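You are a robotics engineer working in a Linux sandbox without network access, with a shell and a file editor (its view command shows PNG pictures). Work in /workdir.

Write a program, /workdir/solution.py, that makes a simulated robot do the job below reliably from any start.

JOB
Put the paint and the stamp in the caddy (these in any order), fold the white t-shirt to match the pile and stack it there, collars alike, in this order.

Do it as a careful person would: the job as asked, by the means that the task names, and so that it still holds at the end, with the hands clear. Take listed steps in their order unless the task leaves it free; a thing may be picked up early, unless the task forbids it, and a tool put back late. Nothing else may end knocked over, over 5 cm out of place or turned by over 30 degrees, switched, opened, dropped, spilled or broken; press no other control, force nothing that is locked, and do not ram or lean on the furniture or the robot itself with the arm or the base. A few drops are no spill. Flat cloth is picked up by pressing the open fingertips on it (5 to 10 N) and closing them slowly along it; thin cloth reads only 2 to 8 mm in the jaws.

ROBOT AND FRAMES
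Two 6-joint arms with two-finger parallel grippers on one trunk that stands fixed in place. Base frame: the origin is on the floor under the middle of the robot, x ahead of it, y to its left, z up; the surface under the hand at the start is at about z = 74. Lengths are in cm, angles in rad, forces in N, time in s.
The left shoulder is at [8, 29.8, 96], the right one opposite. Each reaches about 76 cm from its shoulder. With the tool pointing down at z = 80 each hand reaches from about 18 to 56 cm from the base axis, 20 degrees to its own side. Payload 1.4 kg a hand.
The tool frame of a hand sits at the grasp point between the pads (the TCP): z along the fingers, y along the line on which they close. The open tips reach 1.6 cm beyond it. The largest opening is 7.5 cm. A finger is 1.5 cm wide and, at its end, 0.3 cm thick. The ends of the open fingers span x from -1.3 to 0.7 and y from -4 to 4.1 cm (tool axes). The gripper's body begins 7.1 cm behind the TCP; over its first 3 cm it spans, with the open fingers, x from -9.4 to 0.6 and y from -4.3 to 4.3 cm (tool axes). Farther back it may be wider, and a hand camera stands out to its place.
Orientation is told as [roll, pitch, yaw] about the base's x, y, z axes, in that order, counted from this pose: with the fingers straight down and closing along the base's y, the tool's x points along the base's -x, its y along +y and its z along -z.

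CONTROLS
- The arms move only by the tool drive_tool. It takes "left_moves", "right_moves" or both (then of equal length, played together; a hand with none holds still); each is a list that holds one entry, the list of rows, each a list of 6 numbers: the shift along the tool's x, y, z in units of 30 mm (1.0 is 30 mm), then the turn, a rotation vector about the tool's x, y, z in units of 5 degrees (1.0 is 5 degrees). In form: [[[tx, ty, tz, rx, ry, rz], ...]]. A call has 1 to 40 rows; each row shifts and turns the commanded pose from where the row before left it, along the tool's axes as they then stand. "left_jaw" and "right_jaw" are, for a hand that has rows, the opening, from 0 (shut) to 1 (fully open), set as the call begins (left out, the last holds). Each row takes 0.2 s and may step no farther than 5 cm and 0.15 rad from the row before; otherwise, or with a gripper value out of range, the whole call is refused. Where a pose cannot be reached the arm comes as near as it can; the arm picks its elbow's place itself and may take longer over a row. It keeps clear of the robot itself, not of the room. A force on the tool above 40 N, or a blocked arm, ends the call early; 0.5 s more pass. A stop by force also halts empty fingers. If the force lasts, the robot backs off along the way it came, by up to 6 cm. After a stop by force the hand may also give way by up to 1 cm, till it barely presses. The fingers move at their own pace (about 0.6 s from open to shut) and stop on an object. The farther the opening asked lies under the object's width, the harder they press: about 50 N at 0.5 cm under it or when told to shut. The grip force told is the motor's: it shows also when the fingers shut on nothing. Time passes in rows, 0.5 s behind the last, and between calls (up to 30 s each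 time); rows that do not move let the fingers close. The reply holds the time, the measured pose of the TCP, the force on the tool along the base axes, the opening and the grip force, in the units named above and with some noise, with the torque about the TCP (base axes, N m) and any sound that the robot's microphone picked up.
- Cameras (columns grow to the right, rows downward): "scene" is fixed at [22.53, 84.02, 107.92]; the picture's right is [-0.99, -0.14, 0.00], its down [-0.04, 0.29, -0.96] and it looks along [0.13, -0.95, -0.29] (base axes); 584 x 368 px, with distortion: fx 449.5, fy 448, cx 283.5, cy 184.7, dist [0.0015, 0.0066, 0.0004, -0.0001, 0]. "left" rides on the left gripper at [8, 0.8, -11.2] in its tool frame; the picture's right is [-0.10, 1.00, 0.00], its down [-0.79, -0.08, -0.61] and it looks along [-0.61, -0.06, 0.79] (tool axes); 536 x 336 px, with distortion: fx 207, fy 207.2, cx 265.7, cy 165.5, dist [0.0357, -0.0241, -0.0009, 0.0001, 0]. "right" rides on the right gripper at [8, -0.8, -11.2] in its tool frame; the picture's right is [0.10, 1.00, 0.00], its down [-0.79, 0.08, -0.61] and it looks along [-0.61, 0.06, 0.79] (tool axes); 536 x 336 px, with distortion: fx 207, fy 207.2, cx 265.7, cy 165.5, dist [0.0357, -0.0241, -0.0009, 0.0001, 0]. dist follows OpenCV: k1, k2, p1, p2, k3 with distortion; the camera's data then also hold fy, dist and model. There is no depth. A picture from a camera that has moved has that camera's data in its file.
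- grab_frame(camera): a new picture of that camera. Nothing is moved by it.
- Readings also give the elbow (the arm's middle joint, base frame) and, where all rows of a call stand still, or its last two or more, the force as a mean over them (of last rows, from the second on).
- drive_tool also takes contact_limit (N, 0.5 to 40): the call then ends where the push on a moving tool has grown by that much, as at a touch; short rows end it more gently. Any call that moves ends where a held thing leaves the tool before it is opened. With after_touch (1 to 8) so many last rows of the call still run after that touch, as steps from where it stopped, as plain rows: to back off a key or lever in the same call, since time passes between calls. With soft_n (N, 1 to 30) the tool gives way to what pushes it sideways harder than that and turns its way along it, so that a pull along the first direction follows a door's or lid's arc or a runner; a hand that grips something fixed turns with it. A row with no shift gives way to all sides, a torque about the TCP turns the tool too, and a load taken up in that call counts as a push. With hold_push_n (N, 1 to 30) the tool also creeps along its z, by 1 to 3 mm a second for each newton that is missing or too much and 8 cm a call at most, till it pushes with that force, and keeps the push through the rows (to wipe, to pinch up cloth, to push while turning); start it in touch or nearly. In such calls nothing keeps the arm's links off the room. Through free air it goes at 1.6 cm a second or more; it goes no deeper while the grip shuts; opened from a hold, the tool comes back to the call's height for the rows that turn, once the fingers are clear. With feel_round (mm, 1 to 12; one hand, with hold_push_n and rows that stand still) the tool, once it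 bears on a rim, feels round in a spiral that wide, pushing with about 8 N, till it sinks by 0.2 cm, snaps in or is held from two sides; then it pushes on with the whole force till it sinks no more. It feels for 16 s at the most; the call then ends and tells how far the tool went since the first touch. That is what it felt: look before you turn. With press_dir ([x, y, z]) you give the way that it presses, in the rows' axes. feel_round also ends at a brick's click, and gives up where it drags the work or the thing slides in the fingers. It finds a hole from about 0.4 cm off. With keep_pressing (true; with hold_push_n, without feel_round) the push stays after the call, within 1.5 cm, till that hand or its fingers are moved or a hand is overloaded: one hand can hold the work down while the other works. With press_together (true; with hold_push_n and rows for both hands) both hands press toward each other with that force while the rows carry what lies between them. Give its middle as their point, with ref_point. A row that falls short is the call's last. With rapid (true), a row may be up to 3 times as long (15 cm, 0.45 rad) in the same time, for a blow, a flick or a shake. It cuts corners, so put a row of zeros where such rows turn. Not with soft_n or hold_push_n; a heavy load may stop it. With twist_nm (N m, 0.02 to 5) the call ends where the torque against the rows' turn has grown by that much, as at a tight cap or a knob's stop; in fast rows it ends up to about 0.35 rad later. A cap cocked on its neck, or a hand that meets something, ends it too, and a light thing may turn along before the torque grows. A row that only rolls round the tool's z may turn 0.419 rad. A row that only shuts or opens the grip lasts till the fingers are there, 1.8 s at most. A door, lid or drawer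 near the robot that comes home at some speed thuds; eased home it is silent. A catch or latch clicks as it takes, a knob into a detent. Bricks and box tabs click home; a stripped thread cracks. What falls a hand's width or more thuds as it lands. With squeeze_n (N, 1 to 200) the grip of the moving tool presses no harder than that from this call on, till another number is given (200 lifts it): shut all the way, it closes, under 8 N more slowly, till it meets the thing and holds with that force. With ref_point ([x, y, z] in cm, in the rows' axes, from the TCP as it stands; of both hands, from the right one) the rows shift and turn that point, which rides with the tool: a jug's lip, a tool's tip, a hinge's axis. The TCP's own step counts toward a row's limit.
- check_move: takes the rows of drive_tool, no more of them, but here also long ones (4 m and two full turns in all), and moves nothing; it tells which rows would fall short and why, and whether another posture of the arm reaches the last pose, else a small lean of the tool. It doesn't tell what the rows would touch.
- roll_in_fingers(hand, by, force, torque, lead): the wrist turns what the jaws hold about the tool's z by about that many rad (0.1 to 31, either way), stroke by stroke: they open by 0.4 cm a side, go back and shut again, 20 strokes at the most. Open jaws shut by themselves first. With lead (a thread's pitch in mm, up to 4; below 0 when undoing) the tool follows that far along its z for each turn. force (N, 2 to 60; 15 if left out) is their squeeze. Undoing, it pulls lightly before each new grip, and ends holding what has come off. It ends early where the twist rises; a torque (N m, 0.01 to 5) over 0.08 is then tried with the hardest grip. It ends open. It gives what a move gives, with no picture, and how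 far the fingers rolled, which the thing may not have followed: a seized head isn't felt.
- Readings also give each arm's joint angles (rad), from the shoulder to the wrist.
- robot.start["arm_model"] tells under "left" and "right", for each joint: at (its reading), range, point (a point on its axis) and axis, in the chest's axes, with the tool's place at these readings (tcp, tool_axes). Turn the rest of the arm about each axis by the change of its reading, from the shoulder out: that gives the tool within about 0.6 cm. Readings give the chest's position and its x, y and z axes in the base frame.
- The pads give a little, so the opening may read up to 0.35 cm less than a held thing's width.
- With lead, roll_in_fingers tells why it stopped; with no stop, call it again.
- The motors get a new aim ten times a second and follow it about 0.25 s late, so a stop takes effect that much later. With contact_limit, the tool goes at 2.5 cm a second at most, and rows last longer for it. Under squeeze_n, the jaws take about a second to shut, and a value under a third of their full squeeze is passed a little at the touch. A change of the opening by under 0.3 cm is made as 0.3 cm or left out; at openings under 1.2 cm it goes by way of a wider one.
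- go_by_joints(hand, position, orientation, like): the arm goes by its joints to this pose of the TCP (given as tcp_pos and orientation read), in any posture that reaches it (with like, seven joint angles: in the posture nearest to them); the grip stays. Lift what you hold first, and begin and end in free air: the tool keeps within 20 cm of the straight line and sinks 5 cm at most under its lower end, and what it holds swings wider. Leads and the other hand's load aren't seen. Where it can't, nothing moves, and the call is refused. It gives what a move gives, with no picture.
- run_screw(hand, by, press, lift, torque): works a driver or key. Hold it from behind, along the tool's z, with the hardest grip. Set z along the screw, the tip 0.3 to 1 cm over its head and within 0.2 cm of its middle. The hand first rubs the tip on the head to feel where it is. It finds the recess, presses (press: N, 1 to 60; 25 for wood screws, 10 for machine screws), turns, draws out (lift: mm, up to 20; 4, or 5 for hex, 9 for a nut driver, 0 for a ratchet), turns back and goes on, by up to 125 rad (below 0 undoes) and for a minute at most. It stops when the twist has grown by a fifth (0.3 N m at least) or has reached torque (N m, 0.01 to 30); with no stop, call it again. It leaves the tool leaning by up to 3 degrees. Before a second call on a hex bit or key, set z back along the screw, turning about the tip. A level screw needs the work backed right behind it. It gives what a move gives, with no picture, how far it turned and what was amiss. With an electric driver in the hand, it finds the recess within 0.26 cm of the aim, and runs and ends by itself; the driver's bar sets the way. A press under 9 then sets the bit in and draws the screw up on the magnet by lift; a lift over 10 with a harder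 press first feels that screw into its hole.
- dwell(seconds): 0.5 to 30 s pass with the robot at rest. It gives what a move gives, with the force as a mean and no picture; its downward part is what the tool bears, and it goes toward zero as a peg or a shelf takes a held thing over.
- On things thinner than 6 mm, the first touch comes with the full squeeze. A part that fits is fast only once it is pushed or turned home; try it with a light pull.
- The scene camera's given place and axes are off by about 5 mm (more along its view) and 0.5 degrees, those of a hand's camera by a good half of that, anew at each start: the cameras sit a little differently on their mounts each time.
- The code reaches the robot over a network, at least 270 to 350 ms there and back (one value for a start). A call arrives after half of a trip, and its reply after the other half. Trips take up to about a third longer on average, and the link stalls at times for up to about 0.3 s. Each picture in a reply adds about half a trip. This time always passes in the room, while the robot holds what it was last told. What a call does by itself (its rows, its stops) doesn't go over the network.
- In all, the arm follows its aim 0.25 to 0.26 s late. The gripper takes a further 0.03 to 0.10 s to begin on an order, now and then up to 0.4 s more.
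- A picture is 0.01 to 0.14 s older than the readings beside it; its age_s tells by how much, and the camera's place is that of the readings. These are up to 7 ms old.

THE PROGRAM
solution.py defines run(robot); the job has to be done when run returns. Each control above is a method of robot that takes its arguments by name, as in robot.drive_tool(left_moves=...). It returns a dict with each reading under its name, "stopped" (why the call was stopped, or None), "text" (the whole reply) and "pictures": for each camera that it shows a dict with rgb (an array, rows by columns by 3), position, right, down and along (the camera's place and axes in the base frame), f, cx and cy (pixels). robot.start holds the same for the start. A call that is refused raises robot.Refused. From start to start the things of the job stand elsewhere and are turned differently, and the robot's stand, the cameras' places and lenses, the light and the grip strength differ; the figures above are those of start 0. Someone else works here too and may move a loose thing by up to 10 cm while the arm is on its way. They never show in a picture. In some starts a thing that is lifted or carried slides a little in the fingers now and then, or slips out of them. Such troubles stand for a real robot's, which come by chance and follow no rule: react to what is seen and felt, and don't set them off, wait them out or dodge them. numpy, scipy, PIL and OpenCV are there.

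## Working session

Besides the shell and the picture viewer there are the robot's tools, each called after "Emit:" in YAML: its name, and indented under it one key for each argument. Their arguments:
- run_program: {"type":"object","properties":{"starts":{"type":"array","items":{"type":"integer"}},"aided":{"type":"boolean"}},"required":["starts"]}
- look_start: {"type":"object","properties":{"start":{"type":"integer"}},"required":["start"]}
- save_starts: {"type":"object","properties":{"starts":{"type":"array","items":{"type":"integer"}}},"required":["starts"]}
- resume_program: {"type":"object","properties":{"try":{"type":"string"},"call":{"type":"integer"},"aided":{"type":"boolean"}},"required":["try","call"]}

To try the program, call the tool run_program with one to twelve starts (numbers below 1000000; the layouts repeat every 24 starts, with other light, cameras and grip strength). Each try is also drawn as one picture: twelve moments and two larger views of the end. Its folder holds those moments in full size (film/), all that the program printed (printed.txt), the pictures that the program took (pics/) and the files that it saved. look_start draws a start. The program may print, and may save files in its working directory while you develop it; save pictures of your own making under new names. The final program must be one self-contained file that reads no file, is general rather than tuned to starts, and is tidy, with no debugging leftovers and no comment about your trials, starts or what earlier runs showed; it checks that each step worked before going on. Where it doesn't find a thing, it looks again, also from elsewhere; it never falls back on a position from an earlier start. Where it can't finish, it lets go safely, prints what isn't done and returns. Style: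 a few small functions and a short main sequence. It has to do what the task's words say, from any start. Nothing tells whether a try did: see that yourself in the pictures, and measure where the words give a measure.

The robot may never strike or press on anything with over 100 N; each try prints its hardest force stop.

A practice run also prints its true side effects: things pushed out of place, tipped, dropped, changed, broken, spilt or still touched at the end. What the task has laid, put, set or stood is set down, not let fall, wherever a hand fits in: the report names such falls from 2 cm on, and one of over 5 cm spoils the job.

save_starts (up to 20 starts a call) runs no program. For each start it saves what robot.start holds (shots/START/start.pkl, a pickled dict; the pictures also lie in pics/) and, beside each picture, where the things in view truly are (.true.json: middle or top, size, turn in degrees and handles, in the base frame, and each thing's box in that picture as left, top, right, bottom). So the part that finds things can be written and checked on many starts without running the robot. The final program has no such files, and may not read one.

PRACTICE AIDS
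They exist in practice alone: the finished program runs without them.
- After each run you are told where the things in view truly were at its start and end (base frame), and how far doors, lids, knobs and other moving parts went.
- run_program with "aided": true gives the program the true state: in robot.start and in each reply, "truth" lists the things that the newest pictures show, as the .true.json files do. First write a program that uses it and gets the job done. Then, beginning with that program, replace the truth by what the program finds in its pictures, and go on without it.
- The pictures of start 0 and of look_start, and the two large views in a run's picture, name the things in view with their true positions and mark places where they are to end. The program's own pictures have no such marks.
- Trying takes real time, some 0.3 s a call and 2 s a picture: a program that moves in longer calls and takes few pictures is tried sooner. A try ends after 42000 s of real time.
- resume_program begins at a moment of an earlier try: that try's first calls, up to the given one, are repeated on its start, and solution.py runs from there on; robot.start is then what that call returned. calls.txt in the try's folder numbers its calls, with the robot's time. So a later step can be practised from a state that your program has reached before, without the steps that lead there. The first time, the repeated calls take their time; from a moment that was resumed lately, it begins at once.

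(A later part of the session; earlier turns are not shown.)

Emit:
run_program:
  starts: [26,30,32,33,34,35,37,38,39,44,27,46]
  aided: true

```text
start 26: the program crashed; ended at 109 s after 79 calls; force stops 0; side effects: none; picture: runs/031_start26/film.png
truly, at the start (base frame, cm): paint middle [37.5, 4.6, 78.7], turned -96.0 degrees; caddy top [43.0, 23.5, 74.4], turned -90.0 degrees; stamp middle [45.0, 13.7, 77.1], turned 136.0 degrees; white t-shirt middle [48.2, -16.4, 76.2], its own corners (two of the hem, then the upper outer ends) [[42.9, -18.1, 74.3], [48.7, -15.9, 74.2], [50.6, -23.0, 74.1], [45.4, -4.5, 74.2]], the middle of its top edge [53.2, -13.6, 74.2], 22% lying open; caddy middle [43.0, 23.5, 75.7], turned -90.0 degrees
truly, at the end (base frame, cm): paint middle [37.5, 4.6, 78.7], turned -96.0 degrees; caddy top [43.0, 23.5, 74.4], turned -90.0 degrees; stamp middle [45.0, 13.7, 77.1], turned 136.0 degrees; white t-shirt middle [48.2, -16.4, 76.2], its own corners (two of the hem, then the upper outer ends) [[42.9, -18.1, 74.3], [48.7, -15.9, 74.2], [50.6, -23.0, 74.1], [45.4, -4.5, 74.2]], the middle of its top edge [53.2, -13.6, 74.2], 22% lying open; folded yellow t-shirt middle [48.5, -45.4, 77.1], turned -60.0 degrees; folded yellow t-shirt middle [49.1, -45.0, 75.0], turned -62.0 degrees; caddy middle [43.0, 23.5, 75.7], turned -90.0 degrees
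Traceback (most recent call last):
  File "solution.py", line 1823, in run
    if done(rig, take_stock) and done(rig, stow):
       ~~~~^^^^^^^^^^^^^^^^^
  File "solution.py", line 1811, in done
    step(rig, *arguments)
    ~~~~^^^^^^^^^^^^^^^^^
  File "solution.py", line 855, in take_stock
    locate(rig, kind, thing and thing.xy)
    ~~~~~~^^^^^^^^^^^^^^^^^^^^^^^^^^^^^^^
  File "solution.py", line 839, in locate
    thing = find(look_at(rig, near, (-0.6, 0.6) if attempt % 2 == 0 else (-1.3, 0, 1.3)), kind, rig.table)
                 ~~~~~~~^^^^^^^^^^^^^^^^^^^^^^^^^^^^^^^^^^^^^^^^^^^^^^^^^^^^^^^^^^^^^^^^
  File "solution.py", line 829, in look_at
    views.append(rig.look(hand))
                 ~~~~~~~~^^^^^^
  File "solution.py", line 1921, in _look2
    v=_look(rig,hand); _os.makedirs('v',exist_ok=True); save(f'v/{rig.robot.n:03d}',v); return v
                                                        ~~~~^^^^^^^^^^^^^^^^^^^^^^^^^^
  File "solution.py", line 1878, in save
    with open(name+'.pkl','wb') as f: P(f).dump(obj)
                                      ~~~~~~~~~^^^^^
_pickle.PicklingError: Can't pickle <class '<run_path>.Site'>: import of module '<run_path>' failed

start 30: the program crashed; ended at 88 s after 61 calls; force stops 0; side effects: none; picture: runs/031_start30/film.png
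truly, at the start (base frame, cm): paint middle [34.8, 4.7, 78.7], turned -72.0 degrees; caddy top [31.2, 16.9, 74.4], turned 125.0 degrees; stamp middle [48.7, -0.8, 77.1], turned 130.0 degrees; white t-shirt middle [45.6, -20.8, 76.2], its own corners (two of the hem, then the upper outer ends) [[40.5, -23.1, 74.3], [46.0, -20.2, 74.2], [48.9, -27.0, 74.1], [41.2, -9.3, 74.2]], the middle of its top edge [50.2, -17.3, 74.2], 22% lying open; caddy middle [31.2, 16.9, 75.7], turned 125.0 degrees; folded yellow t-shirt middle [35.9, -52.3, 77.1], turned -77.0 degrees; folded yellow t-shirt middle [36.9, -51.0, 75.0], turned -79.0 degrees
truly, at the end (base frame, cm): paint middle [34.8, 4.7, 78.7], turned -72.0 degrees; caddy top [31.2, 16.9, 74.4], turned 125.0 degrees; stamp middle [48.7, -0.8, 77.1], turned 130.0 degrees; white t-shirt middle [45.6, -20.8, 76.2], its own corners (two of the hem, then the upper outer ends) [[40.5, -23.1, 74.3], [46.0, -20.2, 74.2], [48.9, -27.0, 74.1], [41.2, -9.3, 74.2]], the middle of its top edge [50.2, -17.3, 74.2], 22% lying open; folded yellow t-shirt middle [35.9, -52.3, 77.1], turned -77.0 degrees; folded yellow t-shirt middle [36.9, -51.0, 75.0], turned -79.0 degrees; caddy middle [31.2, 16.9, 75.7], turned 125.0 degrees
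Traceback (most recent call last):
  File "solution.py", line 1823, in run
    if done(rig, take_stock) and done(rig, stow):
       ~~~~^^^^^^^^^^^^^^^^^
  File "solution.py", line 1811, in done
    step(rig, *arguments)
    ~~~~^^^^^^^^^^^^^^^^^
  File "solution.py", line 855, in take_stock
    locate(rig, kind, thing and thing.xy)
    ~~~~~~^^^^^^^^^^^^^^^^^^^^^^^^^^^^^^^
  File "solution.py", line 839, in locate
    thing = find(look_at(rig, near, (-0.6, 0.6) if attempt % 2 == 0 else (-1.3, 0, 1.3)), kind, rig.table)
                 ~~~~~~~^^^^^^^^^^^^^^^^^^^^^^^^^^^^^^^^^^^^^^^^^^^^^^^^^^^^^^^^^^^^^^^^
  File "solution.py", line 829, in look_at
    views.append(rig.look(hand))
                 ~~~~~~~~^^^^^^
  File "solution.py", line 1921, in _look2
    v=_look(rig,hand); _os.makedirs('v',exist_ok=True); save(f'v/{rig.robot.n:03d}',v); return v
                                                        ~~~~^^^^^^^^^^^^^^^^^^^^^^^^^^
  File "solution.py", line 1878, in save
    with open(name+'.pkl','wb') as f: P(f).dump(obj)
                                      ~~~~~~~~~^^^^^
_pickle.PicklingError: Can't pickle <class '<run_path>.Site'>: import of module '<run_path>' failed

start 32: the program crashed; ended at 81 s after 51 calls; force stops 0; side effects: none; picture: runs/031_start32/film.png
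truly, at the start (base frame, cm): paint middle [40.7, 6.8, 78.7], turned -5.0 degrees; caddy top [50.6, 13.9, 74.4], turned 15.0 degrees; stamp middle [26.0, 11.7, 77.1], turned 132.0 degrees; white t-shirt middle [30.0, -13.8, 76.2], its own corners (two of the hem, then the upper outer ends) [[24.5, -14.7, 74.3], [30.5, -13.4, 74.2], [31.4, -20.7, 74.1], [28.9, -1.6, 74.2]], the middle of its top edge [35.4, -11.7, 74.2], 22% lying open; caddy middle [50.6, 13.9, 75.7], turned 15.0 degrees
truly, at the end (base frame, cm): paint middle [40.7, 6.8, 78.7], turned -5.0 degrees; caddy top [50.6, 13.9, 74.4], turned 15.0 degrees; stamp middle [26.0, 11.7, 77.1], turned 132.0 degrees; white t-shirt middle [30.0, -13.8, 76.2], its own corners (two of the hem, then the upper outer ends) [[24.5, -14.7, 74.3], [30.5, -13.4, 74.2], [31.4, -20.7, 74.1], [28.9, -1.6, 74.2]], the middle of its top edge [35.4, -11.7, 74.2], 22% lying open; folded yellow t-shirt middle [45.2, -50.2, 77.1], turned -105.0 degrees; folded yellow t-shirt middle [46.1, -50.2, 75.0], turned -107.0 degrees; caddy middle [50.6, 13.9, 75.7], turned 15.0 degrees
Traceback (most recent call last):
  File "solution.py", line 1823, in run
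    if done(rig, take_stock) and done(rig, stow):
       ~~~~^^^^^^^^^^^^^^^^^
  File "solution.py", line 1811, in done
    step(rig, *arguments)
    ~~~~^^^^^^^^^^^^^^^^^
  File "solution.py", line 855, in take_stock
    locate(rig, kind, thing and thing.xy)
    ~~~~~~^^^^^^^^^^^^^^^^^^^^^^^^^^^^^^^
  File "solution.py", line 839, in locate
    thing = find(look_at(rig, near, (-0.6, 0.6) if attempt % 2 == 0 else (-1.3, 0, 1.3)), kind, rig.table)
                 ~~~~~~~^^^^^^^^^^^^^^^^^^^^^^^^^^^^^^^^^^^^^^^^^^^^^^^^^^^^^^^^^^^^^^^^
  File "solution.py", line 829, in look_at
    views.append(rig.look(hand))
                 ~~~~~~~~^^^^^^
  File "solution.py", line 1921, in _look2
    v=_look(rig,hand); _os.makedirs('v',exist_ok=True); save(f'v/{rig.robot.n:03d}',v); return v
                                                        ~~~~^^^^^^^^^^^^^^^^^^^^^^^^^^
  File "solution.py", line 1878, in save
    with open(name+'.pkl','wb') as f: P(f).dump(obj)
                                      ~~~~~~~~~^^^^^
_pickle.PicklingError: Can't pickle <class '<run_path>.Site'>: import of module '<run_path>' failed

start 33: the program crashed; ended at 97 s after 64 calls; force stops 0; side effects: none; picture: runs/031_start33/film.png
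truly, at the start (base frame, cm): paint middle [34.3, 15.9, 78.7], turned 113.0 degrees; caddy top [54.1, 13.0, 74.4], turned 154.0 degrees; stamp middle [36.1, 0.7, 77.1], turned -131.0 degrees; white t-shirt middle [42.2, -17.9, 76.2], its own corners (two of the hem, then the upper outer ends) [[36.6, -18.2, 74.3], [42.8, -17.5, 74.2], [42.9, -24.9, 74.1], [42.4, -5.6, 74.2]], the middle of its top edge [47.7, -16.4, 74.2], 22% lying open; caddy middle [54.1, 13.0, 75.7], turned 154.0 degrees
truly, at the end (base frame, cm): paint middle [34.3, 15.9, 78.7], turned 113.0 degrees; caddy top [54.1, 13.0, 74.4], turned 154.0 degrees; stamp middle [36.1, 0.7, 77.1], turned -131.0 degrees; white t-shirt middle [42.2, -17.9, 76.2], its own corners (two of the hem, then the upper outer ends) [[36.6, -18.2, 74.3], [42.8, -17.5, 74.2], [42.9, -24.9, 74.1], [42.4, -5.6, 74.2]], the middle of its top edge [47.7, -16.4, 74.2], 22% lying open; folded yellow t-shirt middle [47.9, -48.6, 77.1], turned -100.0 degrees; folded yellow t-shirt middle [48.9, -48.9, 75.0], turned -103.0 degrees; caddy middle [54.1, 13.0, 75.7], turned 154.0 degrees
Traceback (most recent call last):
  File "solution.py", line 1823, in run
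    if done(rig, take_stock) and done(rig, stow):
       ~~~~^^^^^^^^^^^^^^^^^
  File "solution.py", line 1811, in done
    step(rig, *arguments)
    ~~~~^^^^^^^^^^^^^^^^^
  File "solution.py", line 855, in take_stock
    locate(rig, kind, thing and thing.xy)
    ~~~~~~^^^^^^^^^^^^^^^^^^^^^^^^^^^^^^^
  File "solution.py", line 839, in locate
    thing = find(look_at(rig, near, (-0.6, 0.6) if attempt % 2 == 0 else (-1.3, 0, 1.3)), kind, rig.table)
                 ~~~~~~~^^^^^^^^^^^^^^^^^^^^^^^^^^^^^^^^^^^^^^^^^^^^^^^^^^^^^^^^^^^^^^^^
  File "solution.py", line 829, in look_at
    views.append(rig.look(hand))
                 ~~~~~~~~^^^^^^
  File "solution.py", line 1921, in _look2
    v=_look(rig,hand); _os.makedirs('v',exist_ok=True); save(f'v/{rig.robot.n:03d}',v); return v
                                                        ~~~~^^^^^^^^^^^^^^^^^^^^^^^^^^
  File "solution.py", line 1878, in save
    with open(name+'.pkl','wb') as f: P(f).dump(obj)
                                      ~~~~~~~~~^^^^^
_pickle.PicklingError: Can't pickle <class '<run_path>.Site'>: import of module '<run_path>' failed

start 34: the program crashed; ended at 97 s after 62 calls; force stops 0; side effects: none; picture: runs/031_start34/film.png
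truly, at the start (base frame, cm): paint middle [46.1, 4.1, 78.7], turned 53.0 degrees; caddy top [54.2, 16.9, 74.4], turned -146.0 degrees; stamp middle [34.5, 0.4, 77.1], turned -133.0 degrees; white t-shirt middle [43.8, -21.8, 76.2], its own corners (two of the hem, then the upper outer ends) [[38.3, -22.2, 74.3], [44.4, -21.4, 74.2], [44.6, -28.8, 74.1], [43.8, -9.5, 74.2]], the middle of its top edge [49.3, -20.2, 74.2], 22% lying open; caddy middle [54.2, 16.9, 75.7], turned -146.0 degrees; folded yellow t-shirt middle [34.2, -44.9, 77.1], turned -83.0 degrees; folded yellow t-shirt middle [35.3, -43.9, 75.0], turned -85.0 degrees
truly, at the end (base frame, cm): paint middle [46.1, 4.1, 78.7], turned 53.0 degrees; caddy top [54.2, 16.9, 74.4], turned -146.0 degrees; stamp middle [34.5, 0.4, 77.1], turned -133.0 degrees; white t-shirt middle [43.8, -21.8, 76.2], its own corners (two of the hem, then the upper outer ends) [[38.3, -22.2, 74.3], [44.4, -21.4, 74.2], [44.6, -28.8, 74.1], [43.8, -9.5, 74.2]], the middle of its top edge [49.3, -20.2, 74.2], 22% lying open; folded yellow t-shirt middle [34.2, -44.9, 77.1], turned -83.0 degrees; folded yellow t-shirt middle [35.3, -43.9, 75.0], turned -85.0 degrees; caddy middle [54.2, 16.9, 75.7], turned -146.0 degrees
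Traceback (most recent call last):
  File "solution.py", line 1823, in run
    if done(rig, take_stock) and done(rig, stow):
       ~~~~^^^^^^^^^^^^^^^^^
  File "solution.py", line 1811, in done
    step(rig, *arguments)
    ~~~~^^^^^^^^^^^^^^^^^
  File "solution.py", line 855, in take_stock
    locate(rig, kind, thing and thing.xy)
    ~~~~~~^^^^^^^^^^^^^^^^^^^^^^^^^^^^^^^
  File "solution.py", line 839, in locate
    thing = find(look_at(rig, near, (-0.6, 0.6) if attempt % 2 == 0 else (-1.3, 0, 1.3)), kind, rig.table)
                 ~~~~~~~^^^^^^^^^^^^^^^^^^^^^^^^^^^^^^^^^^^^^^^^^^^^^^^^^^^^^^^^^^^^^^^^
  File "solution.py", line 829, in look_at
    views.append(rig.look(hand))
                 ~~~~~~~~^^^^^^
  File "solution.py", line 1921, in _look2
    v=_look(rig,hand); _os.makedirs('v',exist_ok=True); save(f'v/{rig.robot.n:03d}',v); return v
                                                        ~~~~^^^^^^^^^^^^^^^^^^^^^^^^^^
  File "solution.py", line 1878, in save
    with open(name+'.pkl','wb') as f: P(f).dump(obj)
                                      ~~~~~~~~~^^^^^
_pickle.PicklingError: Can't pickle <class '<run_path>.Site'>: import of module '<run_path>' failed

start 35: the program crashed; ended at 104 s after 71 calls; force stops 0; side effects: none; picture: runs/031_start35/film.png
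truly, at the start (base frame, cm): paint middle [28.7, 8.6, 78.7], turned -77.0 degrees; caddy top [38.0, 18.5, 74.4], turned -90.0 degrees; stamp middle [38.3, 2.8, 77.1], turned 128.0 degrees; white t-shirt middle [40.3, -19.6, 76.2], its own corners (two of the hem, then the upper outer ends) [[35.6, -22.5, 74.3], [40.6, -19.0, 74.2], [44.3, -25.3, 74.1], [34.5, -8.7, 74.2]], the middle of its top edge [44.4, -15.5, 74.2], 22% lying open; caddy middle [38.0, 18.5, 75.7], turned -90.0 degrees
truly, at the end (base frame, cm): paint middle [28.7, 8.6, 78.7], turned -77.0 degrees; caddy top [38.0, 18.5, 74.4], turned -90.0 degrees; stamp middle [38.3, 2.8, 77.1], turned 128.0 degrees; white t-shirt middle [40.3, -19.6, 76.2], its own corners (two of the hem, then the upper outer ends) [[35.6, -22.5, 74.3], [40.6, -19.0, 74.2], [44.3, -25.3, 74.1], [34.5, -8.7, 74.2]], the middle of its top edge [44.4, -15.5, 74.2], 22% lying open; folded yellow t-shirt middle [47.7, -48.2, 77.1], turned -93.0 degrees; folded yellow t-shirt middle [48.7, -48.2, 75.0], turned -96.0 degrees; caddy middle [38.0, 18.5, 75.7], turned -90.0 degrees
Traceback (most recent call last):
  File "solution.py", line 1823, in run
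    if done(rig, take_stock) and done(rig, stow):
       ~~~~^^^^^^^^^^^^^^^^^
  File "solution.py", line 1811, in done
    step(rig, *arguments)
    ~~~~^^^^^^^^^^^^^^^^^
  File "solution.py", line 855, in take_stock
    locate(rig, kind, thing and thing.xy)
    ~~~~~~^^^^^^^^^^^^^^^^^^^^^^^^^^^^^^^
  File "solution.py", line 839, in locate
    thing = find(look_at(rig, near, (-0.6, 0.6) if attempt % 2 == 0 else (-1.3, 0, 1.3)), kind, rig.table)
                 ~~~~~~~^^^^^^^^^^^^^^^^^^^^^^^^^^^^^^^^^^^^^^^^^^^^^^^^^^^^^^^^^^^^^^^^
  File "solution.py", line 829, in look_at
    views.append(rig.look(hand))
                 ~~~~~~~~^^^^^^
  File "solution.py", line 1921, in _look2
    v=_look(rig,hand); _os.makedirs('v',exist_ok=True); save(f'v/{rig.robot.n:03d}',v); return v
                                                        ~~~~^^^^^^^^^^^^^^^^^^^^^^^^^^
  File "solution.py", line 1878, in save
    with open(name+'.pkl','wb') as f: P(f).dump(obj)
                                      ~~~~~~~~~^^^^^
_pickle.PicklingError: Can't pickle <class '<run_path>.Site'>: import of module '<run_path>' failed

start 37: the program crashed; ended at 97 s after 70 calls; force stops 0; side effects: none; picture: runs/031_start37/film.png
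truly, at the start (base frame, cm): paint middle [22.7, 13.7, 78.7], turned 69.0 degrees; caddy top [47.7, 16.4, 74.4], turned -70.0 degrees; stamp middle [34.7, 4.0, 77.1], turned 150.0 degrees; white t-shirt middle [30.4, -13.1, 76.2], its own corners (two of the hem, then the upper outer ends) [[24.9, -13.5, 74.3], [31.0, -12.7, 74.2], [31.3, -20.0, 74.1], [30.3, -0.8, 74.2]], the middle of its top edge [35.9, -11.4, 74.2], 22% lying open; caddy middle [47.7, 16.4, 75.7], turned -70.0 degrees
truly, at the end (base frame, cm): paint middle [22.7, 13.7, 78.7], turned 69.0 degrees; caddy top [47.7, 16.4, 74.4], turned -70.0 degrees; stamp middle [34.7, 4.0, 77.1], turned 150.0 degrees; white t-shirt middle [30.4, -13.1, 76.2], its own corners (two of the hem, then the upper outer ends) [[24.9, -13.5, 74.3], [31.0, -12.7, 74.2], [31.3, -20.0, 74.1], [30.3, -0.8, 74.2]], the middle of its top edge [35.9, -11.4, 74.2], 22% lying open; folded yellow t-shirt middle [30.7, -56.2, 77.1], turned -95.0 degrees; folded yellow t-shirt middle [31.7, -56.4, 75.0], turned -98.0 degrees; caddy middle [47.7, 16.4, 75.7], turned -70.0 degrees
Traceback (most recent call last):
  File "solution.py", line 1823, in run
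    if done(rig, take_stock) and done(rig, stow):
       ~~~~^^^^^^^^^^^^^^^^^
  File "solution.py", line 1811, in done
    step(rig, *arguments)
    ~~~~^^^^^^^^^^^^^^^^^
  File "solution.py", line 855, in take_stock
    locate(rig, kind, thing and thing.xy)
    ~~~~~~^^^^^^^^^^^^^^^^^^^^^^^^^^^^^^^
  File "solution.py", line 839, in locate
    thing = find(look_at(rig, near, (-0.6, 0.6) if attempt % 2 == 0 else (-1.3, 0, 1.3)), kind, rig.table)
                 ~~~~~~~^^^^^^^^^^^^^^^^^^^^^^^^^^^^^^^^^^^^^^^^^^^^^^^^^^^^^^^^^^^^^^^^
  File "solution.py", line 829, in look_at
    views.append(rig.look(hand))
                 ~~~~~~~~^^^^^^
  File "solution.py", line 1921, in _look2
    v=_look(rig,hand); _os.makedirs('v',exist_ok=True); save(f'v/{rig.robot.n:03d}',v); return v
                                                        ~~~~^^^^^^^^^^^^^^^^^^^^^^^^^^
  File "solution.py", line 1878, in save
    with open(name+'.pkl','wb') as f: P(f).dump(obj)
                                      ~~~~~~~~~^^^^^
_pickle.PicklingError: Can't pickle <class '<run_path>.Site'>: import of module '<run_path>' failed

start 38: the program crashed; ended at 96 s after 65 calls; force stops 0; side effects: none; picture: runs/031_start38/film.png
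truly, at the start (base frame, cm): paint middle [50.2, 8.3, 78.7], turned 102.0 degrees; caddy top [47.5, 24.8, 74.4], turned 100.0 degrees; stamp middle [25.5, 17.0, 77.1], turned -102.0 degrees; white t-shirt middle [35.5, -8.0, 76.2], its own corners (two of the hem, then the upper outer ends) [[30.1, -9.3, 74.3], [36.0, -7.6, 74.2], [37.4, -14.8, 74.1], [33.5, 4.1, 74.2]], the middle of its top edge [40.7, -5.5, 74.2], 22% lying open; caddy middle [47.5, 24.8, 75.7], turned 100.0 degrees
truly, at the end (base frame, cm): paint middle [50.2, 8.3, 78.7], turned 102.0 degrees; caddy top [47.5, 24.8, 74.4], turned 100.0 degrees; stamp middle [25.5, 17.0, 77.1], turned -102.0 degrees; white t-shirt middle [35.5, -8.0, 76.2], its own corners (two of the hem, then the upper outer ends) [[30.1, -9.3, 74.3], [36.0, -7.6, 74.2], [37.4, -14.8, 74.1], [33.5, 4.1, 74.2]], the middle of its top edge [40.7, -5.5, 74.2], 22% lying open; folded yellow t-shirt middle [40.0, -53.4, 77.1], turned -75.0 degrees; folded yellow t-shirt middle [41.0, -52.2, 75.0], turned -78.0 degrees; caddy middle [47.5, 24.8, 75.7], turned 100.0 degrees
Traceback (most recent call last):
  File "solution.py", line 1823, in run
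    if done(rig, take_stock) and done(rig, stow):
       ~~~~^^^^^^^^^^^^^^^^^
  File "solution.py", line 1811, in done
    step(rig, *arguments)
    ~~~~^^^^^^^^^^^^^^^^^
  File "solution.py", line 855, in take_stock
    locate(rig, kind, thing and thing.xy)
    ~~~~~~^^^^^^^^^^^^^^^^^^^^^^^^^^^^^^^
  File "solution.py", line 839, in locate
    thing = find(look_at(rig, near, (-0.6, 0.6) if attempt % 2 == 0 else (-1.3, 0, 1.3)), kind, rig.table)
                 ~~~~~~~^^^^^^^^^^^^^^^^^^^^^^^^^^^^^^^^^^^^^^^^^^^^^^^^^^^^^^^^^^^^^^^^
  File "solution.py", line 829, in look_at
    views.append(rig.look(hand))
                 ~~~~~~~~^^^^^^
  File "solution.py", line 1921, in _look2
    v=_look(rig,hand); _os.makedirs('v',exist_ok=True); save(f'v/{rig.robot.n:03d}',v); return v
                                                        ~~~~^^^^^^^^^^^^^^^^^^^^^^^^^^
  File "solution.py", line 1878, in save
    with open(name+'.pkl','wb') as f: P(f).dump(obj)
                                      ~~~~~~~~~^^^^^
_pickle.PicklingError: Can't pickle <class '<run_path>.Site'>: import of module '<run_path>' failed

start 39: the program crashed; ended at 91 s after 62 calls; force stops 0; side effects: none; picture: runs/031_start39/film.png
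truly, at the start (base frame, cm): paint middle [37.4, 14.3, 78.7], turned -74.0 degrees; caddy top [48.8, 20.9, 74.4], turned -167.0 degrees; stamp middle [27.7, 6.9, 77.1], turned 59.0 degrees; white t-shirt middle [44.1, -11.9, 76.2], its own corners (two of the hem, then the upper outer ends) [[38.6, -12.8, 74.3], [44.6, -11.5, 74.2], [45.5, -18.8, 74.1], [43.1, 0.3, 74.2]], the middle of its top edge [49.5, -9.8, 74.2], 22% lying open; caddy middle [48.8, 20.9, 75.7], turned -167.0 degrees
truly, at the end (base frame, cm): paint middle [37.4, 14.3, 78.7], turned -74.0 degrees; caddy top [48.8, 20.9, 74.4], turned -167.0 degrees; stamp middle [27.7, 6.9, 77.1], turned 59.0 degrees; white t-shirt middle [44.1, -11.9, 76.2], its own corners (two of the hem, then the upper outer ends) [[38.6, -12.8, 74.3], [44.6, -11.5, 74.2], [45.5, -18.8, 74.1], [43.1, 0.3, 74.2]], the middle of its top edge [49.5, -9.8, 74.2], 22% lying open; folded yellow t-shirt middle [54.6, -49.8, 77.1], turned -64.0 degrees; folded yellow t-shirt middle [55.3, -49.2, 75.0], turned -67.0 degrees; caddy middle [48.8, 20.9, 75.7], turned -167.0 degrees
Traceback (most recent call last):
  File "solution.py", line 1823, in run
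    if done(rig, take_stock) and done(rig, stow):
       ~~~~^^^^^^^^^^^^^^^^^
  File "solution.py", line 1811, in done
    step(rig, *arguments)
    ~~~~^^^^^^^^^^^^^^^^^
  File "solution.py", line 855, in take_stock
    locate(rig, kind, thing and thing.xy)
    ~~~~~~^^^^^^^^^^^^^^^^^^^^^^^^^^^^^^^
  File "solution.py", line 839, in locate
    thing = find(look_at(rig, near, (-0.6, 0.6) if attempt % 2 == 0 else (-1.3, 0, 1.3)), kind, rig.table)
                 ~~~~~~~^^^^^^^^^^^^^^^^^^^^^^^^^^^^^^^^^^^^^^^^^^^^^^^^^^^^^^^^^^^^^^^^
  File "solution.py", line 829, in look_at
    views.append(rig.look(hand))
                 ~~~~~~~~^^^^^^
  File "solution.py", line 1921, in _look2
    v=_look(rig,hand); _os.makedirs('v',exist_ok=True); save(f'v/{rig.robot.n:03d}',v); return v
                                                        ~~~~^^^^^^^^^^^^^^^^^^^^^^^^^^
  File "solution.py", line 1878, in save
    with open(name+'.pkl','wb') as f: P(f).dump(obj)
                                      ~~~~~~~~~^^^^^
_pickle.PicklingError: Can't pickle <class '<run_path>.Site'>: import of module '<run_path>' failed

start 44: the program crashed; ended at 94 s after 65 calls; force stops 0; side effects: none; picture: runs/031_start44/film.png
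truly, at the start (base frame, cm): paint middle [54.1, 24.9, 78.7], turned -90.0 degrees; caddy top [32.6, 29.1, 74.4], turned 80.0 degrees; stamp middle [29.6, 18.5, 77.1], turned -141.0 degrees; white t-shirt middle [43.7, -2.8, 76.2], its own corners (two of the hem, then the upper outer ends) [[38.6, -4.9, 74.3], [44.2, -2.3, 74.2], [46.7, -9.2, 74.1], [39.8, 8.8, 74.2]], the middle of its top edge [48.5, 0.5, 74.2], 22% lying open; caddy middle [32.6, 29.1, 75.7], turned 80.0 degrees; folded yellow t-shirt middle [28.5, -36.3, 77.1], turned -85.0 degrees; folded yellow t-shirt middle [29.7, -35.5, 75.0], turned -88.0 degrees
truly, at the end (base frame, cm): paint middle [54.1, 24.9, 78.7], turned -90.0 degrees; caddy top [32.6, 29.1, 74.4], turned 80.0 degrees; stamp middle [29.6, 18.5, 77.1], turned -141.0 degrees; white t-shirt middle [43.7, -2.8, 76.2], its own corners (two of the hem, then the upper outer ends) [[38.6, -4.9, 74.3], [44.2, -2.3, 74.2], [46.7, -9.2, 74.1], [39.8, 8.8, 74.2]], the middle of its top edge [48.5, 0.5, 74.2], 22% lying open; folded yellow t-shirt middle [28.5, -36.3, 77.1], turned -85.0 degrees; folded yellow t-shirt middle [29.7, -35.5, 75.0], turned -88.0 degrees; caddy middle [32.6, 29.1, 75.7], turned 80.0 degrees
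Traceback (most recent call last):
  File "solution.py", line 1823, in run
    if done(rig, take_stock) and done(rig, stow):
       ~~~~^^^^^^^^^^^^^^^^^
  File "solution.py", line 1811, in done
    step(rig, *arguments)
    ~~~~^^^^^^^^^^^^^^^^^
  File "solution.py", line 855, in take_stock
    locate(rig, kind, thing and thing.xy)
    ~~~~~~^^^^^^^^^^^^^^^^^^^^^^^^^^^^^^^
  File "solution.py", line 839, in locate
    thing = find(look_at(rig, near, (-0.6, 0.6) if attempt % 2 == 0 else (-1.3, 0, 1.3)), kind, rig.table)
                 ~~~~~~~^^^^^^^^^^^^^^^^^^^^^^^^^^^^^^^^^^^^^^^^^^^^^^^^^^^^^^^^^^^^^^^^
  File "solution.py", line 829, in look_at
    views.append(rig.look(hand))
                 ~~~~~~~~^^^^^^
  File "solution.py", line 1921, in _look2
    v=_look(rig,hand); _os.makedirs('v',exist_ok=True); save(f'v/{rig.robot.n:03d}',v); return v
                                                        ~~~~^^^^^^^^^^^^^^^^^^^^^^^^^^
  File "solution.py", line 1878, in save
    with open(name+'.pkl','wb') as f: P(f).dump(obj)
                                      ~~~~~~~~~^^^^^
_pickle.PicklingError: Can't pickle <class '<run_path>.Site'>: import of module '<run_path>' failed

start 27: the program crashed; ended at 117 s after 85 calls; force stops 0; side effects: none; picture: runs/031_start27/film.png
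truly, at the start (base frame, cm): paint middle [25.0, -18.2, 78.7], turned 130.0 degrees; caddy top [61.2, -6.7, 74.4], turned -135.0 degrees; stamp middle [37.1, -11.1, 77.1], turned -105.0 degrees; white t-shirt middle [31.0, -41.6, 76.2], its own corners (two of the hem, then the upper outer ends) [[26.4, -38.5, 74.3], [31.7, -41.6, 74.2], [27.5, -47.6, 74.1], [38.5, -31.8, 74.2]], the middle of its top edge [36.4, -43.6, 74.2], 22% lying open; folded yellow t-shirt middle [5.5, -54.9, 77.1], turned -158.0 degrees; folded yellow t-shirt middle [6.4, -55.2, 75.0], turned -160.0 degrees
truly, at the end (base frame, cm): paint middle [25.0, -18.2, 78.7], turned 130.0 degrees; caddy top [61.2, -6.7, 74.4], turned -135.0 degrees; stamp middle [37.1, -11.1, 77.1], turned -105.0 degrees; white t-shirt middle [31.0, -41.6, 76.2], its own corners (two of the hem, then the upper outer ends) [[26.4, -38.5, 74.3], [31.7, -41.6, 74.2], [27.5, -47.6, 74.1], [38.5, -31.8, 74.2]], the middle of its top edge [36.4, -43.6, 74.2], 22% lying open; folded yellow t-shirt middle [5.5, -54.9, 77.1], turned -158.0 degrees; folded yellow t-shirt middle [6.4, -55.2, 75.0], turned -160.0 degrees
Traceback (most recent call last):
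  File "solution.py", line 1823, in run
    if done(rig, take_stock) and done(rig, stow):
       ~~~~^^^^^^^^^^^^^^^^^
  File "solution.py", line 1811, in done
    step(rig, *arguments)
    ~~~~^^^^^^^^^^^^^^^^^
  File "solution.py", line 855, in take_stock
    locate(rig, kind, thing and thing.xy)
    ~~~~~~^^^^^^^^^^^^^^^^^^^^^^^^^^^^^^^
  File "solution.py", line 839, in locate
    thing = find(look_at(rig, near, (-0.6, 0.6) if attempt % 2 == 0 else (-1.3, 0, 1.3)), kind, rig.table)
                 ~~~~~~~^^^^^^^^^^^^^^^^^^^^^^^^^^^^^^^^^^^^^^^^^^^^^^^^^^^^^^^^^^^^^^^^
  File "solution.py", line 829, in look_at
    views.append(rig.look(hand))
                 ~~~~~~~~^^^^^^
  File "solution.py", line 1921, in _look2
    v=_look(rig,hand); _os.makedirs('v',exist_ok=True); save(f'v/{rig.robot.n:03d}',v); return v
                                                        ~~~~^^^^^^^^^^^^^^^^^^^^^^^^^^
  File "solution.py", line 1878, in save
    with open(name+'.pkl','wb') as f: P(f).dump(obj)
                                      ~~~~~~~~~^^^^^
_pickle.PicklingError: Can't pickle <class '<run_path>.Site'>: import of module '<run_path>' failed

start 46: the program crashed; ended at 103 s after 73 calls; force stops 0; side effects: none; picture: runs/031_start46/film.png
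truly, at the start (base frame, cm): paint middle [53.1, -24.8, 78.7], turned 130.0 degrees; caddy top [42.4, -6.9, 74.4], turned 48.0 degrees; stamp middle [46.7, -27.4, 77.1], turned 51.0 degrees; white t-shirt middle [32.2, -40.0, 76.2], its own corners (two of the hem, then the upper outer ends) [[27.2, -37.6, 74.3], [32.9, -40.0, 74.2], [29.5, -46.5, 74.1], [38.3, -29.3, 74.2]], the middle of its top edge [37.8, -41.3, 74.2], 22% lying open; caddy middle [42.4, -6.9, 75.7], turned 48.0 degrees; folded yellow t-shirt middle [15.2, -57.6, 77.1], turned -129.0 degrees; folded yellow t-shirt middle [16.6, -57.8, 75.0], turned -131.0 degrees
truly, at the end (base frame, cm): paint middle [53.1, -24.8, 78.7], turned 130.0 degrees; caddy top [42.4, -6.9, 74.4], turned 48.0 degrees; stamp middle [46.7, -27.4, 77.1], turned 51.0 degrees; white t-shirt middle [32.2, -40.0, 76.2], its own corners (two of the hem, then the upper outer ends) [[27.2, -37.6, 74.3], [32.9, -40.0, 74.2], [29.5, -46.5, 74.1], [38.3, -29.3, 74.2]], the middle of its top edge [37.8, -41.3, 74.2], 22% lying open; folded yellow t-shirt middle [15.2, -57.6, 77.1], turned -129.0 degrees; folded yellow t-shirt middle [16.6, -57.8, 75.0], turned -131.0 degrees
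Traceback (most recent call last):
  File "solution.py", line 1823, in run
    if done(rig, take_stock) and done(rig, stow):
       ~~~~^^^^^^^^^^^^^^^^^
  File "solution.py", line 1811, in done
    step(rig, *arguments)
    ~~~~^^^^^^^^^^^^^^^^^
  File "solution.py", line 855, in take_stock
    locate(rig, kind, thing and thing.xy)
    ~~~~~~^^^^^^^^^^^^^^^^^^^^^^^^^^^^^^^
  File "solution.py", line 839, in locate
    thing = find(look_at(rig, near, (-0.6, 0.6) if attempt % 2 == 0 else (-1.3, 0, 1.3)), kind, rig.table)
                 ~~~~~~~^^^^^^^^^^^^^^^^^^^^^^^^^^^^^^^^^^^^^^^^^^^^^^^^^^^^^^^^^^^^^^^^
  File "solution.py", line 829, in look_at
    views.append(rig.look(hand))
                 ~~~~~~~~^^^^^^
  File "solution.py", line 1921, in _look2
    v=_look(rig,hand); _os.makedirs('v',exist_ok=True); save(f'v/{rig.robot.n:03d}',v); return v
                                                        ~~~~^^^^^^^^^^^^^^^^^^^^^^^^^^
  File "solution.py", line 1878, in save
    with open(name+'.pkl','wb') as f: P(f).dump(obj)
                                      ~~~~~~~~~^^^^^
_pickle.PicklingError: Can't pickle <class '<run_path>.Site'>: import of module '<run_path>' failed
```

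```bash
cd /workdir/dev; wc -l p?_*.py devtools.py x*.py; cat build.sh; cat devtools.py; cat x0_begin.py x1_util.py
```

```text
  140 p1_geom.py
  250 p2_vision.py
  242 p3_rig.py
   30 p4_survey.py
  155 p5_things.py
  154 p6_stow.py
  166 p7_cloth.py
  134 p8_shirt.py
  153 p9_plan.py
  152 pa_move.py
  212 pb_fold.py
   44 pc_main.py
   90 devtools.py
    2 x0_begin.py
   21 x1_util.py
    0 x2_fold.py
 1945 total
#!/bin/bash
cd /workdir/dev; cat p?_*.py devtools.py x0_begin.py x1_util.py x2_fold.py > core.py; cat core.py ${1:-/dev/null} > ../solution.py; python3 -m py_compile ../solution.py


# ---- development only
import time as _time, pickle as _pickle, builtins as _b, os as _os
np.set_printoptions(precision=2, suppress=True, linewidth=200)
def log(*a):
    with open('log.txt','a') as f: _b.print(*a,file=f)
class Spy:
    def __init__(s,robot):
        s._r=robot; s.start=robot.start; s.Refused=robot.Refused; s.n=0; s.t0=_time.time(); s.truth=robot.start.get('truth'); s.rig=None; s.tag=''; s.piles=[]; s.last=None
    def __getattr__(s,name):
        def f(**kw):
            r=getattr(s._r,name)(**kw); s.n+=1
            if r.get('truth'):
                s.truth=r['truth']; s.piles=[t for t in s.truth if 'yellow' in t['name'] and t['centre'][2]>76] or s.piles; s.last=next((t for t in s.truth if t['name'].startswith('white')),s.last)
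            if 'left_tcp_pos' in r:
                hs=[h for h in HANDS if h+'_moves' in kw] or HANDS
                extra=[l[:170] for l in r['text'].split('\n') if not l.startswith(('left_','right_','t:','chest','left joints','right joints'))]
                def P(h):
                    R=Rotation.from_euler('xyz',r[h+'_orientation']).as_matrix()@DOWN
                    return corrected(h,(np.array(r[h+'_tcp_pos']),R),s.rig.error[h])[0] if s.rig else 0
                import inspect
                who='/'.join(fr.function for fr in inspect.stack(0)[1:7][::-1] if fr.function not in('drive','run','<module>','f','_run_code','_run_module_as_main'))
                log(f"#{s.n} t={r['t']} w={_time.time()-s.t0:.0f} {who[-40:]}",*[f"| {h[0]} {P(h)} F{r[h+'_force']} o{r[h+'_opening']} g{r[h+'_gripper_force']}" for h in hs],*extra)
            return r
        return f
    def shirt(s):
        return s.last
def _strip(o):
    import copy
    return o
def save(name,obj):
    class P(_pickle.Pickler):
        def persistent_id(s,o):
            return 'robot' if isinstance(o,Spy) else 'K'+o.name.upper() if isinstance(o,Kind) else None
        def reducer_override(s,o):
            if type(o).__module__==Rig.__module__ and not isinstance(o,type) and hasattr(o,'__dict__') and not callable(o):
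                d=dict(o.__dict__)
                if isinstance(o,View):
                    for k in('shade','rgb','clear','known_hues'): d.pop(k)
                if isinstance(o,Rig): d['now']={k:v for k,v in d['now'].items() if k!='pictures'}
                if isinstance(o,Grid): d['shape']=d.pop('xy').shape[:2]
                if isinstance(o,Table): d['inside']=d['inside'].astype('f2')
                return (dict,(),None,None,iter(list(d.items())+[('__cls__',type(o).__name__)]))
            return NotImplemented
    with open(name+'.pkl','wb') as f: P(f).dump(obj)
def load(path,robot=None):
    class U(_pickle.Unpickler):
        def persistent_load(s,pid): return robot if pid=='robot' else globals()[pid[1:]]
    memo={}; views=[]
    def fix(o):
        if id(o) in memo: return memo[id(o)]
        if isinstance(o,dict) and '__cls__' in o:
            c=globals()[o['__cls__']]; n=c.__new__(c); memo[id(o)]=n
            n.__dict__.update({k:fix(v) for k,v in o.items() if k!='__cls__'})
            if c is View: views.append(n)
            if c is Grid and 'shape' in o: n.xy=n.low+n.cell*np.stack(np.meshgrid(*map(np.arange,n.shape),indexing='ij'),-1)
            if c is Table: n.inside=n.inside.astype(float)
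            return n
        if isinstance(o,dict): return {k:fix(v) for k,v in o.items()}
        if isinstance(o,(list,tuple)): return type(o)(fix(v) for v in o)
        return o
    raw=U(open(path,'rb')).load(); out=fix(raw)
    for v in views:
        rgb=np.asarray(v.lens['rgb'],np.float32)+4; v.shade=np.log(rgb.mean(2)); v.rgb=cv2.GaussianBlur(rgb,(0,0),0.8); v.clear=v.unhidden(); v.known_hues=None
    return out
def show(hues,seen=None):
    """hue raster -> BGR picture with x up, y left"""
    r,b,l=np.moveaxis(hues,-1,0); c=np.stack([b+0.1,0*r,r+0.36],-1); c=np.exp(c-c.max(-1,keepdims=True)+l[...,None]+5.2)
    im=np.clip(c*1.15,0,255).astype('u1')
    if seen is not None: im[seen<=0]=0
    return np.ascontiguousarray(im[::-1,::-1])
def topx(grid,xy):
    i,j=(np.asarray(xy)[:2]-grid.low)/grid.cell; H,W=grid.xy.shape[:2]
    return int(round(W-1-j)),int(round(H-1-i))
def gridlines(im,grid,step=10):
    hi=grid.xy[-1,-1]
    for x in np.arange(np.ceil(grid.low[0]/step)*step,hi[0],step):
        for y in np.arange(np.ceil(grid.low[1]/step)*step,hi[1],step):
            cv2.circle(im,topx(grid,(x,y)),1,(0,0,0),-1)
        cv2.putText(im,f'{x:.0f}',(0,topx(grid,(x,0))[1]+4),0,.35,(0,255,0))
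    for y in np.arange(np.ceil(grid.low[1]/step)*step,hi[1],step): cv2.putText(im,f'{y:.0f}',(topx(grid,(0,y))[0]-8,im.shape[0]-3),0,.35,(0,255,0))
    return im
def snap(rig,cam,name):
    cv2.imwrite(name+'.png',rig.robot.grab_frame(camera=cam)['pictures'][cam]['rgb'][:,:,::-1])

_look=Rig.look
def _look2(rig,hand):
    v=_look(rig,hand); _os.makedirs('v',exist_ok=True); save(f'v/{rig.robot.n:03d}',v); return v
Rig.look=_look2

def variant(): return int(_os.getcwd().split('start')[-1])//24

def draw(rig,sh,name,spots=()):
    g=sh.grid; im=gridlines(show(sh.hues,sh.seen),g); t=rig.robot.shirt()
    if t:
        for k,p in enumerate(t['own_corners']+[t['neck']]): cv2.putText(im,'hHsSn'[k],np.array(topx(g,p))+[-3,3],0,.35,(255,0,0))
        log('TRUTH',name,t['own_corners'],t['neck'],t['lies_open'],t['top_z'],'area',sh.area,{k:v for k,v in t.items() if k not in('name','centre','corners','top_z','own_corners','lies_open','neck','box')})
    for xy,yaw in spots: cv2.line(im,topx(g,xy+1.75*perp(way(yaw))),topx(g,xy-1.75*perp(way(yaw))),(0,0,255),1)
    cv2.imwrite(name+'.png',im); save(name,(rig,sh.views,t)); return t
def named(t): return {k:np.array(p[:2]) for k,p in zip('hHsSn',t['own_corners']+[t['neck']])}
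def resumed(robot,path):
    robot=Spy(robot); rig,views,t=load('/workdir/runs/'+path+'.pkl',robot); robot.rig=rig; robot.last=t
    rig.now=robot.start; rig.aim={h:rig.read(h) for h in HANDS}
    if not hasattr(rig,'mounts'): rig.mounts={'left':np.array([8,.8,-11.2]),'right':np.array([8,-.8,-11.2])}
    return rig,views,t
def queue():
    import json
    q=json.load(open('/workdir/dev/queue.json'))
    if 'dry' not in _os.getcwd(): json.dump(q[1:],open('/workdir/dev/queue.json','w'))
    log('PARAMS',q[0]); return q[0]
def film(rig):
    snap(rig,'scene',f's{rig.robot.n}'); t=rig.robot.shirt(); log('FILM',t and (t['own_corners'],t['neck'],t['top_z']))
```

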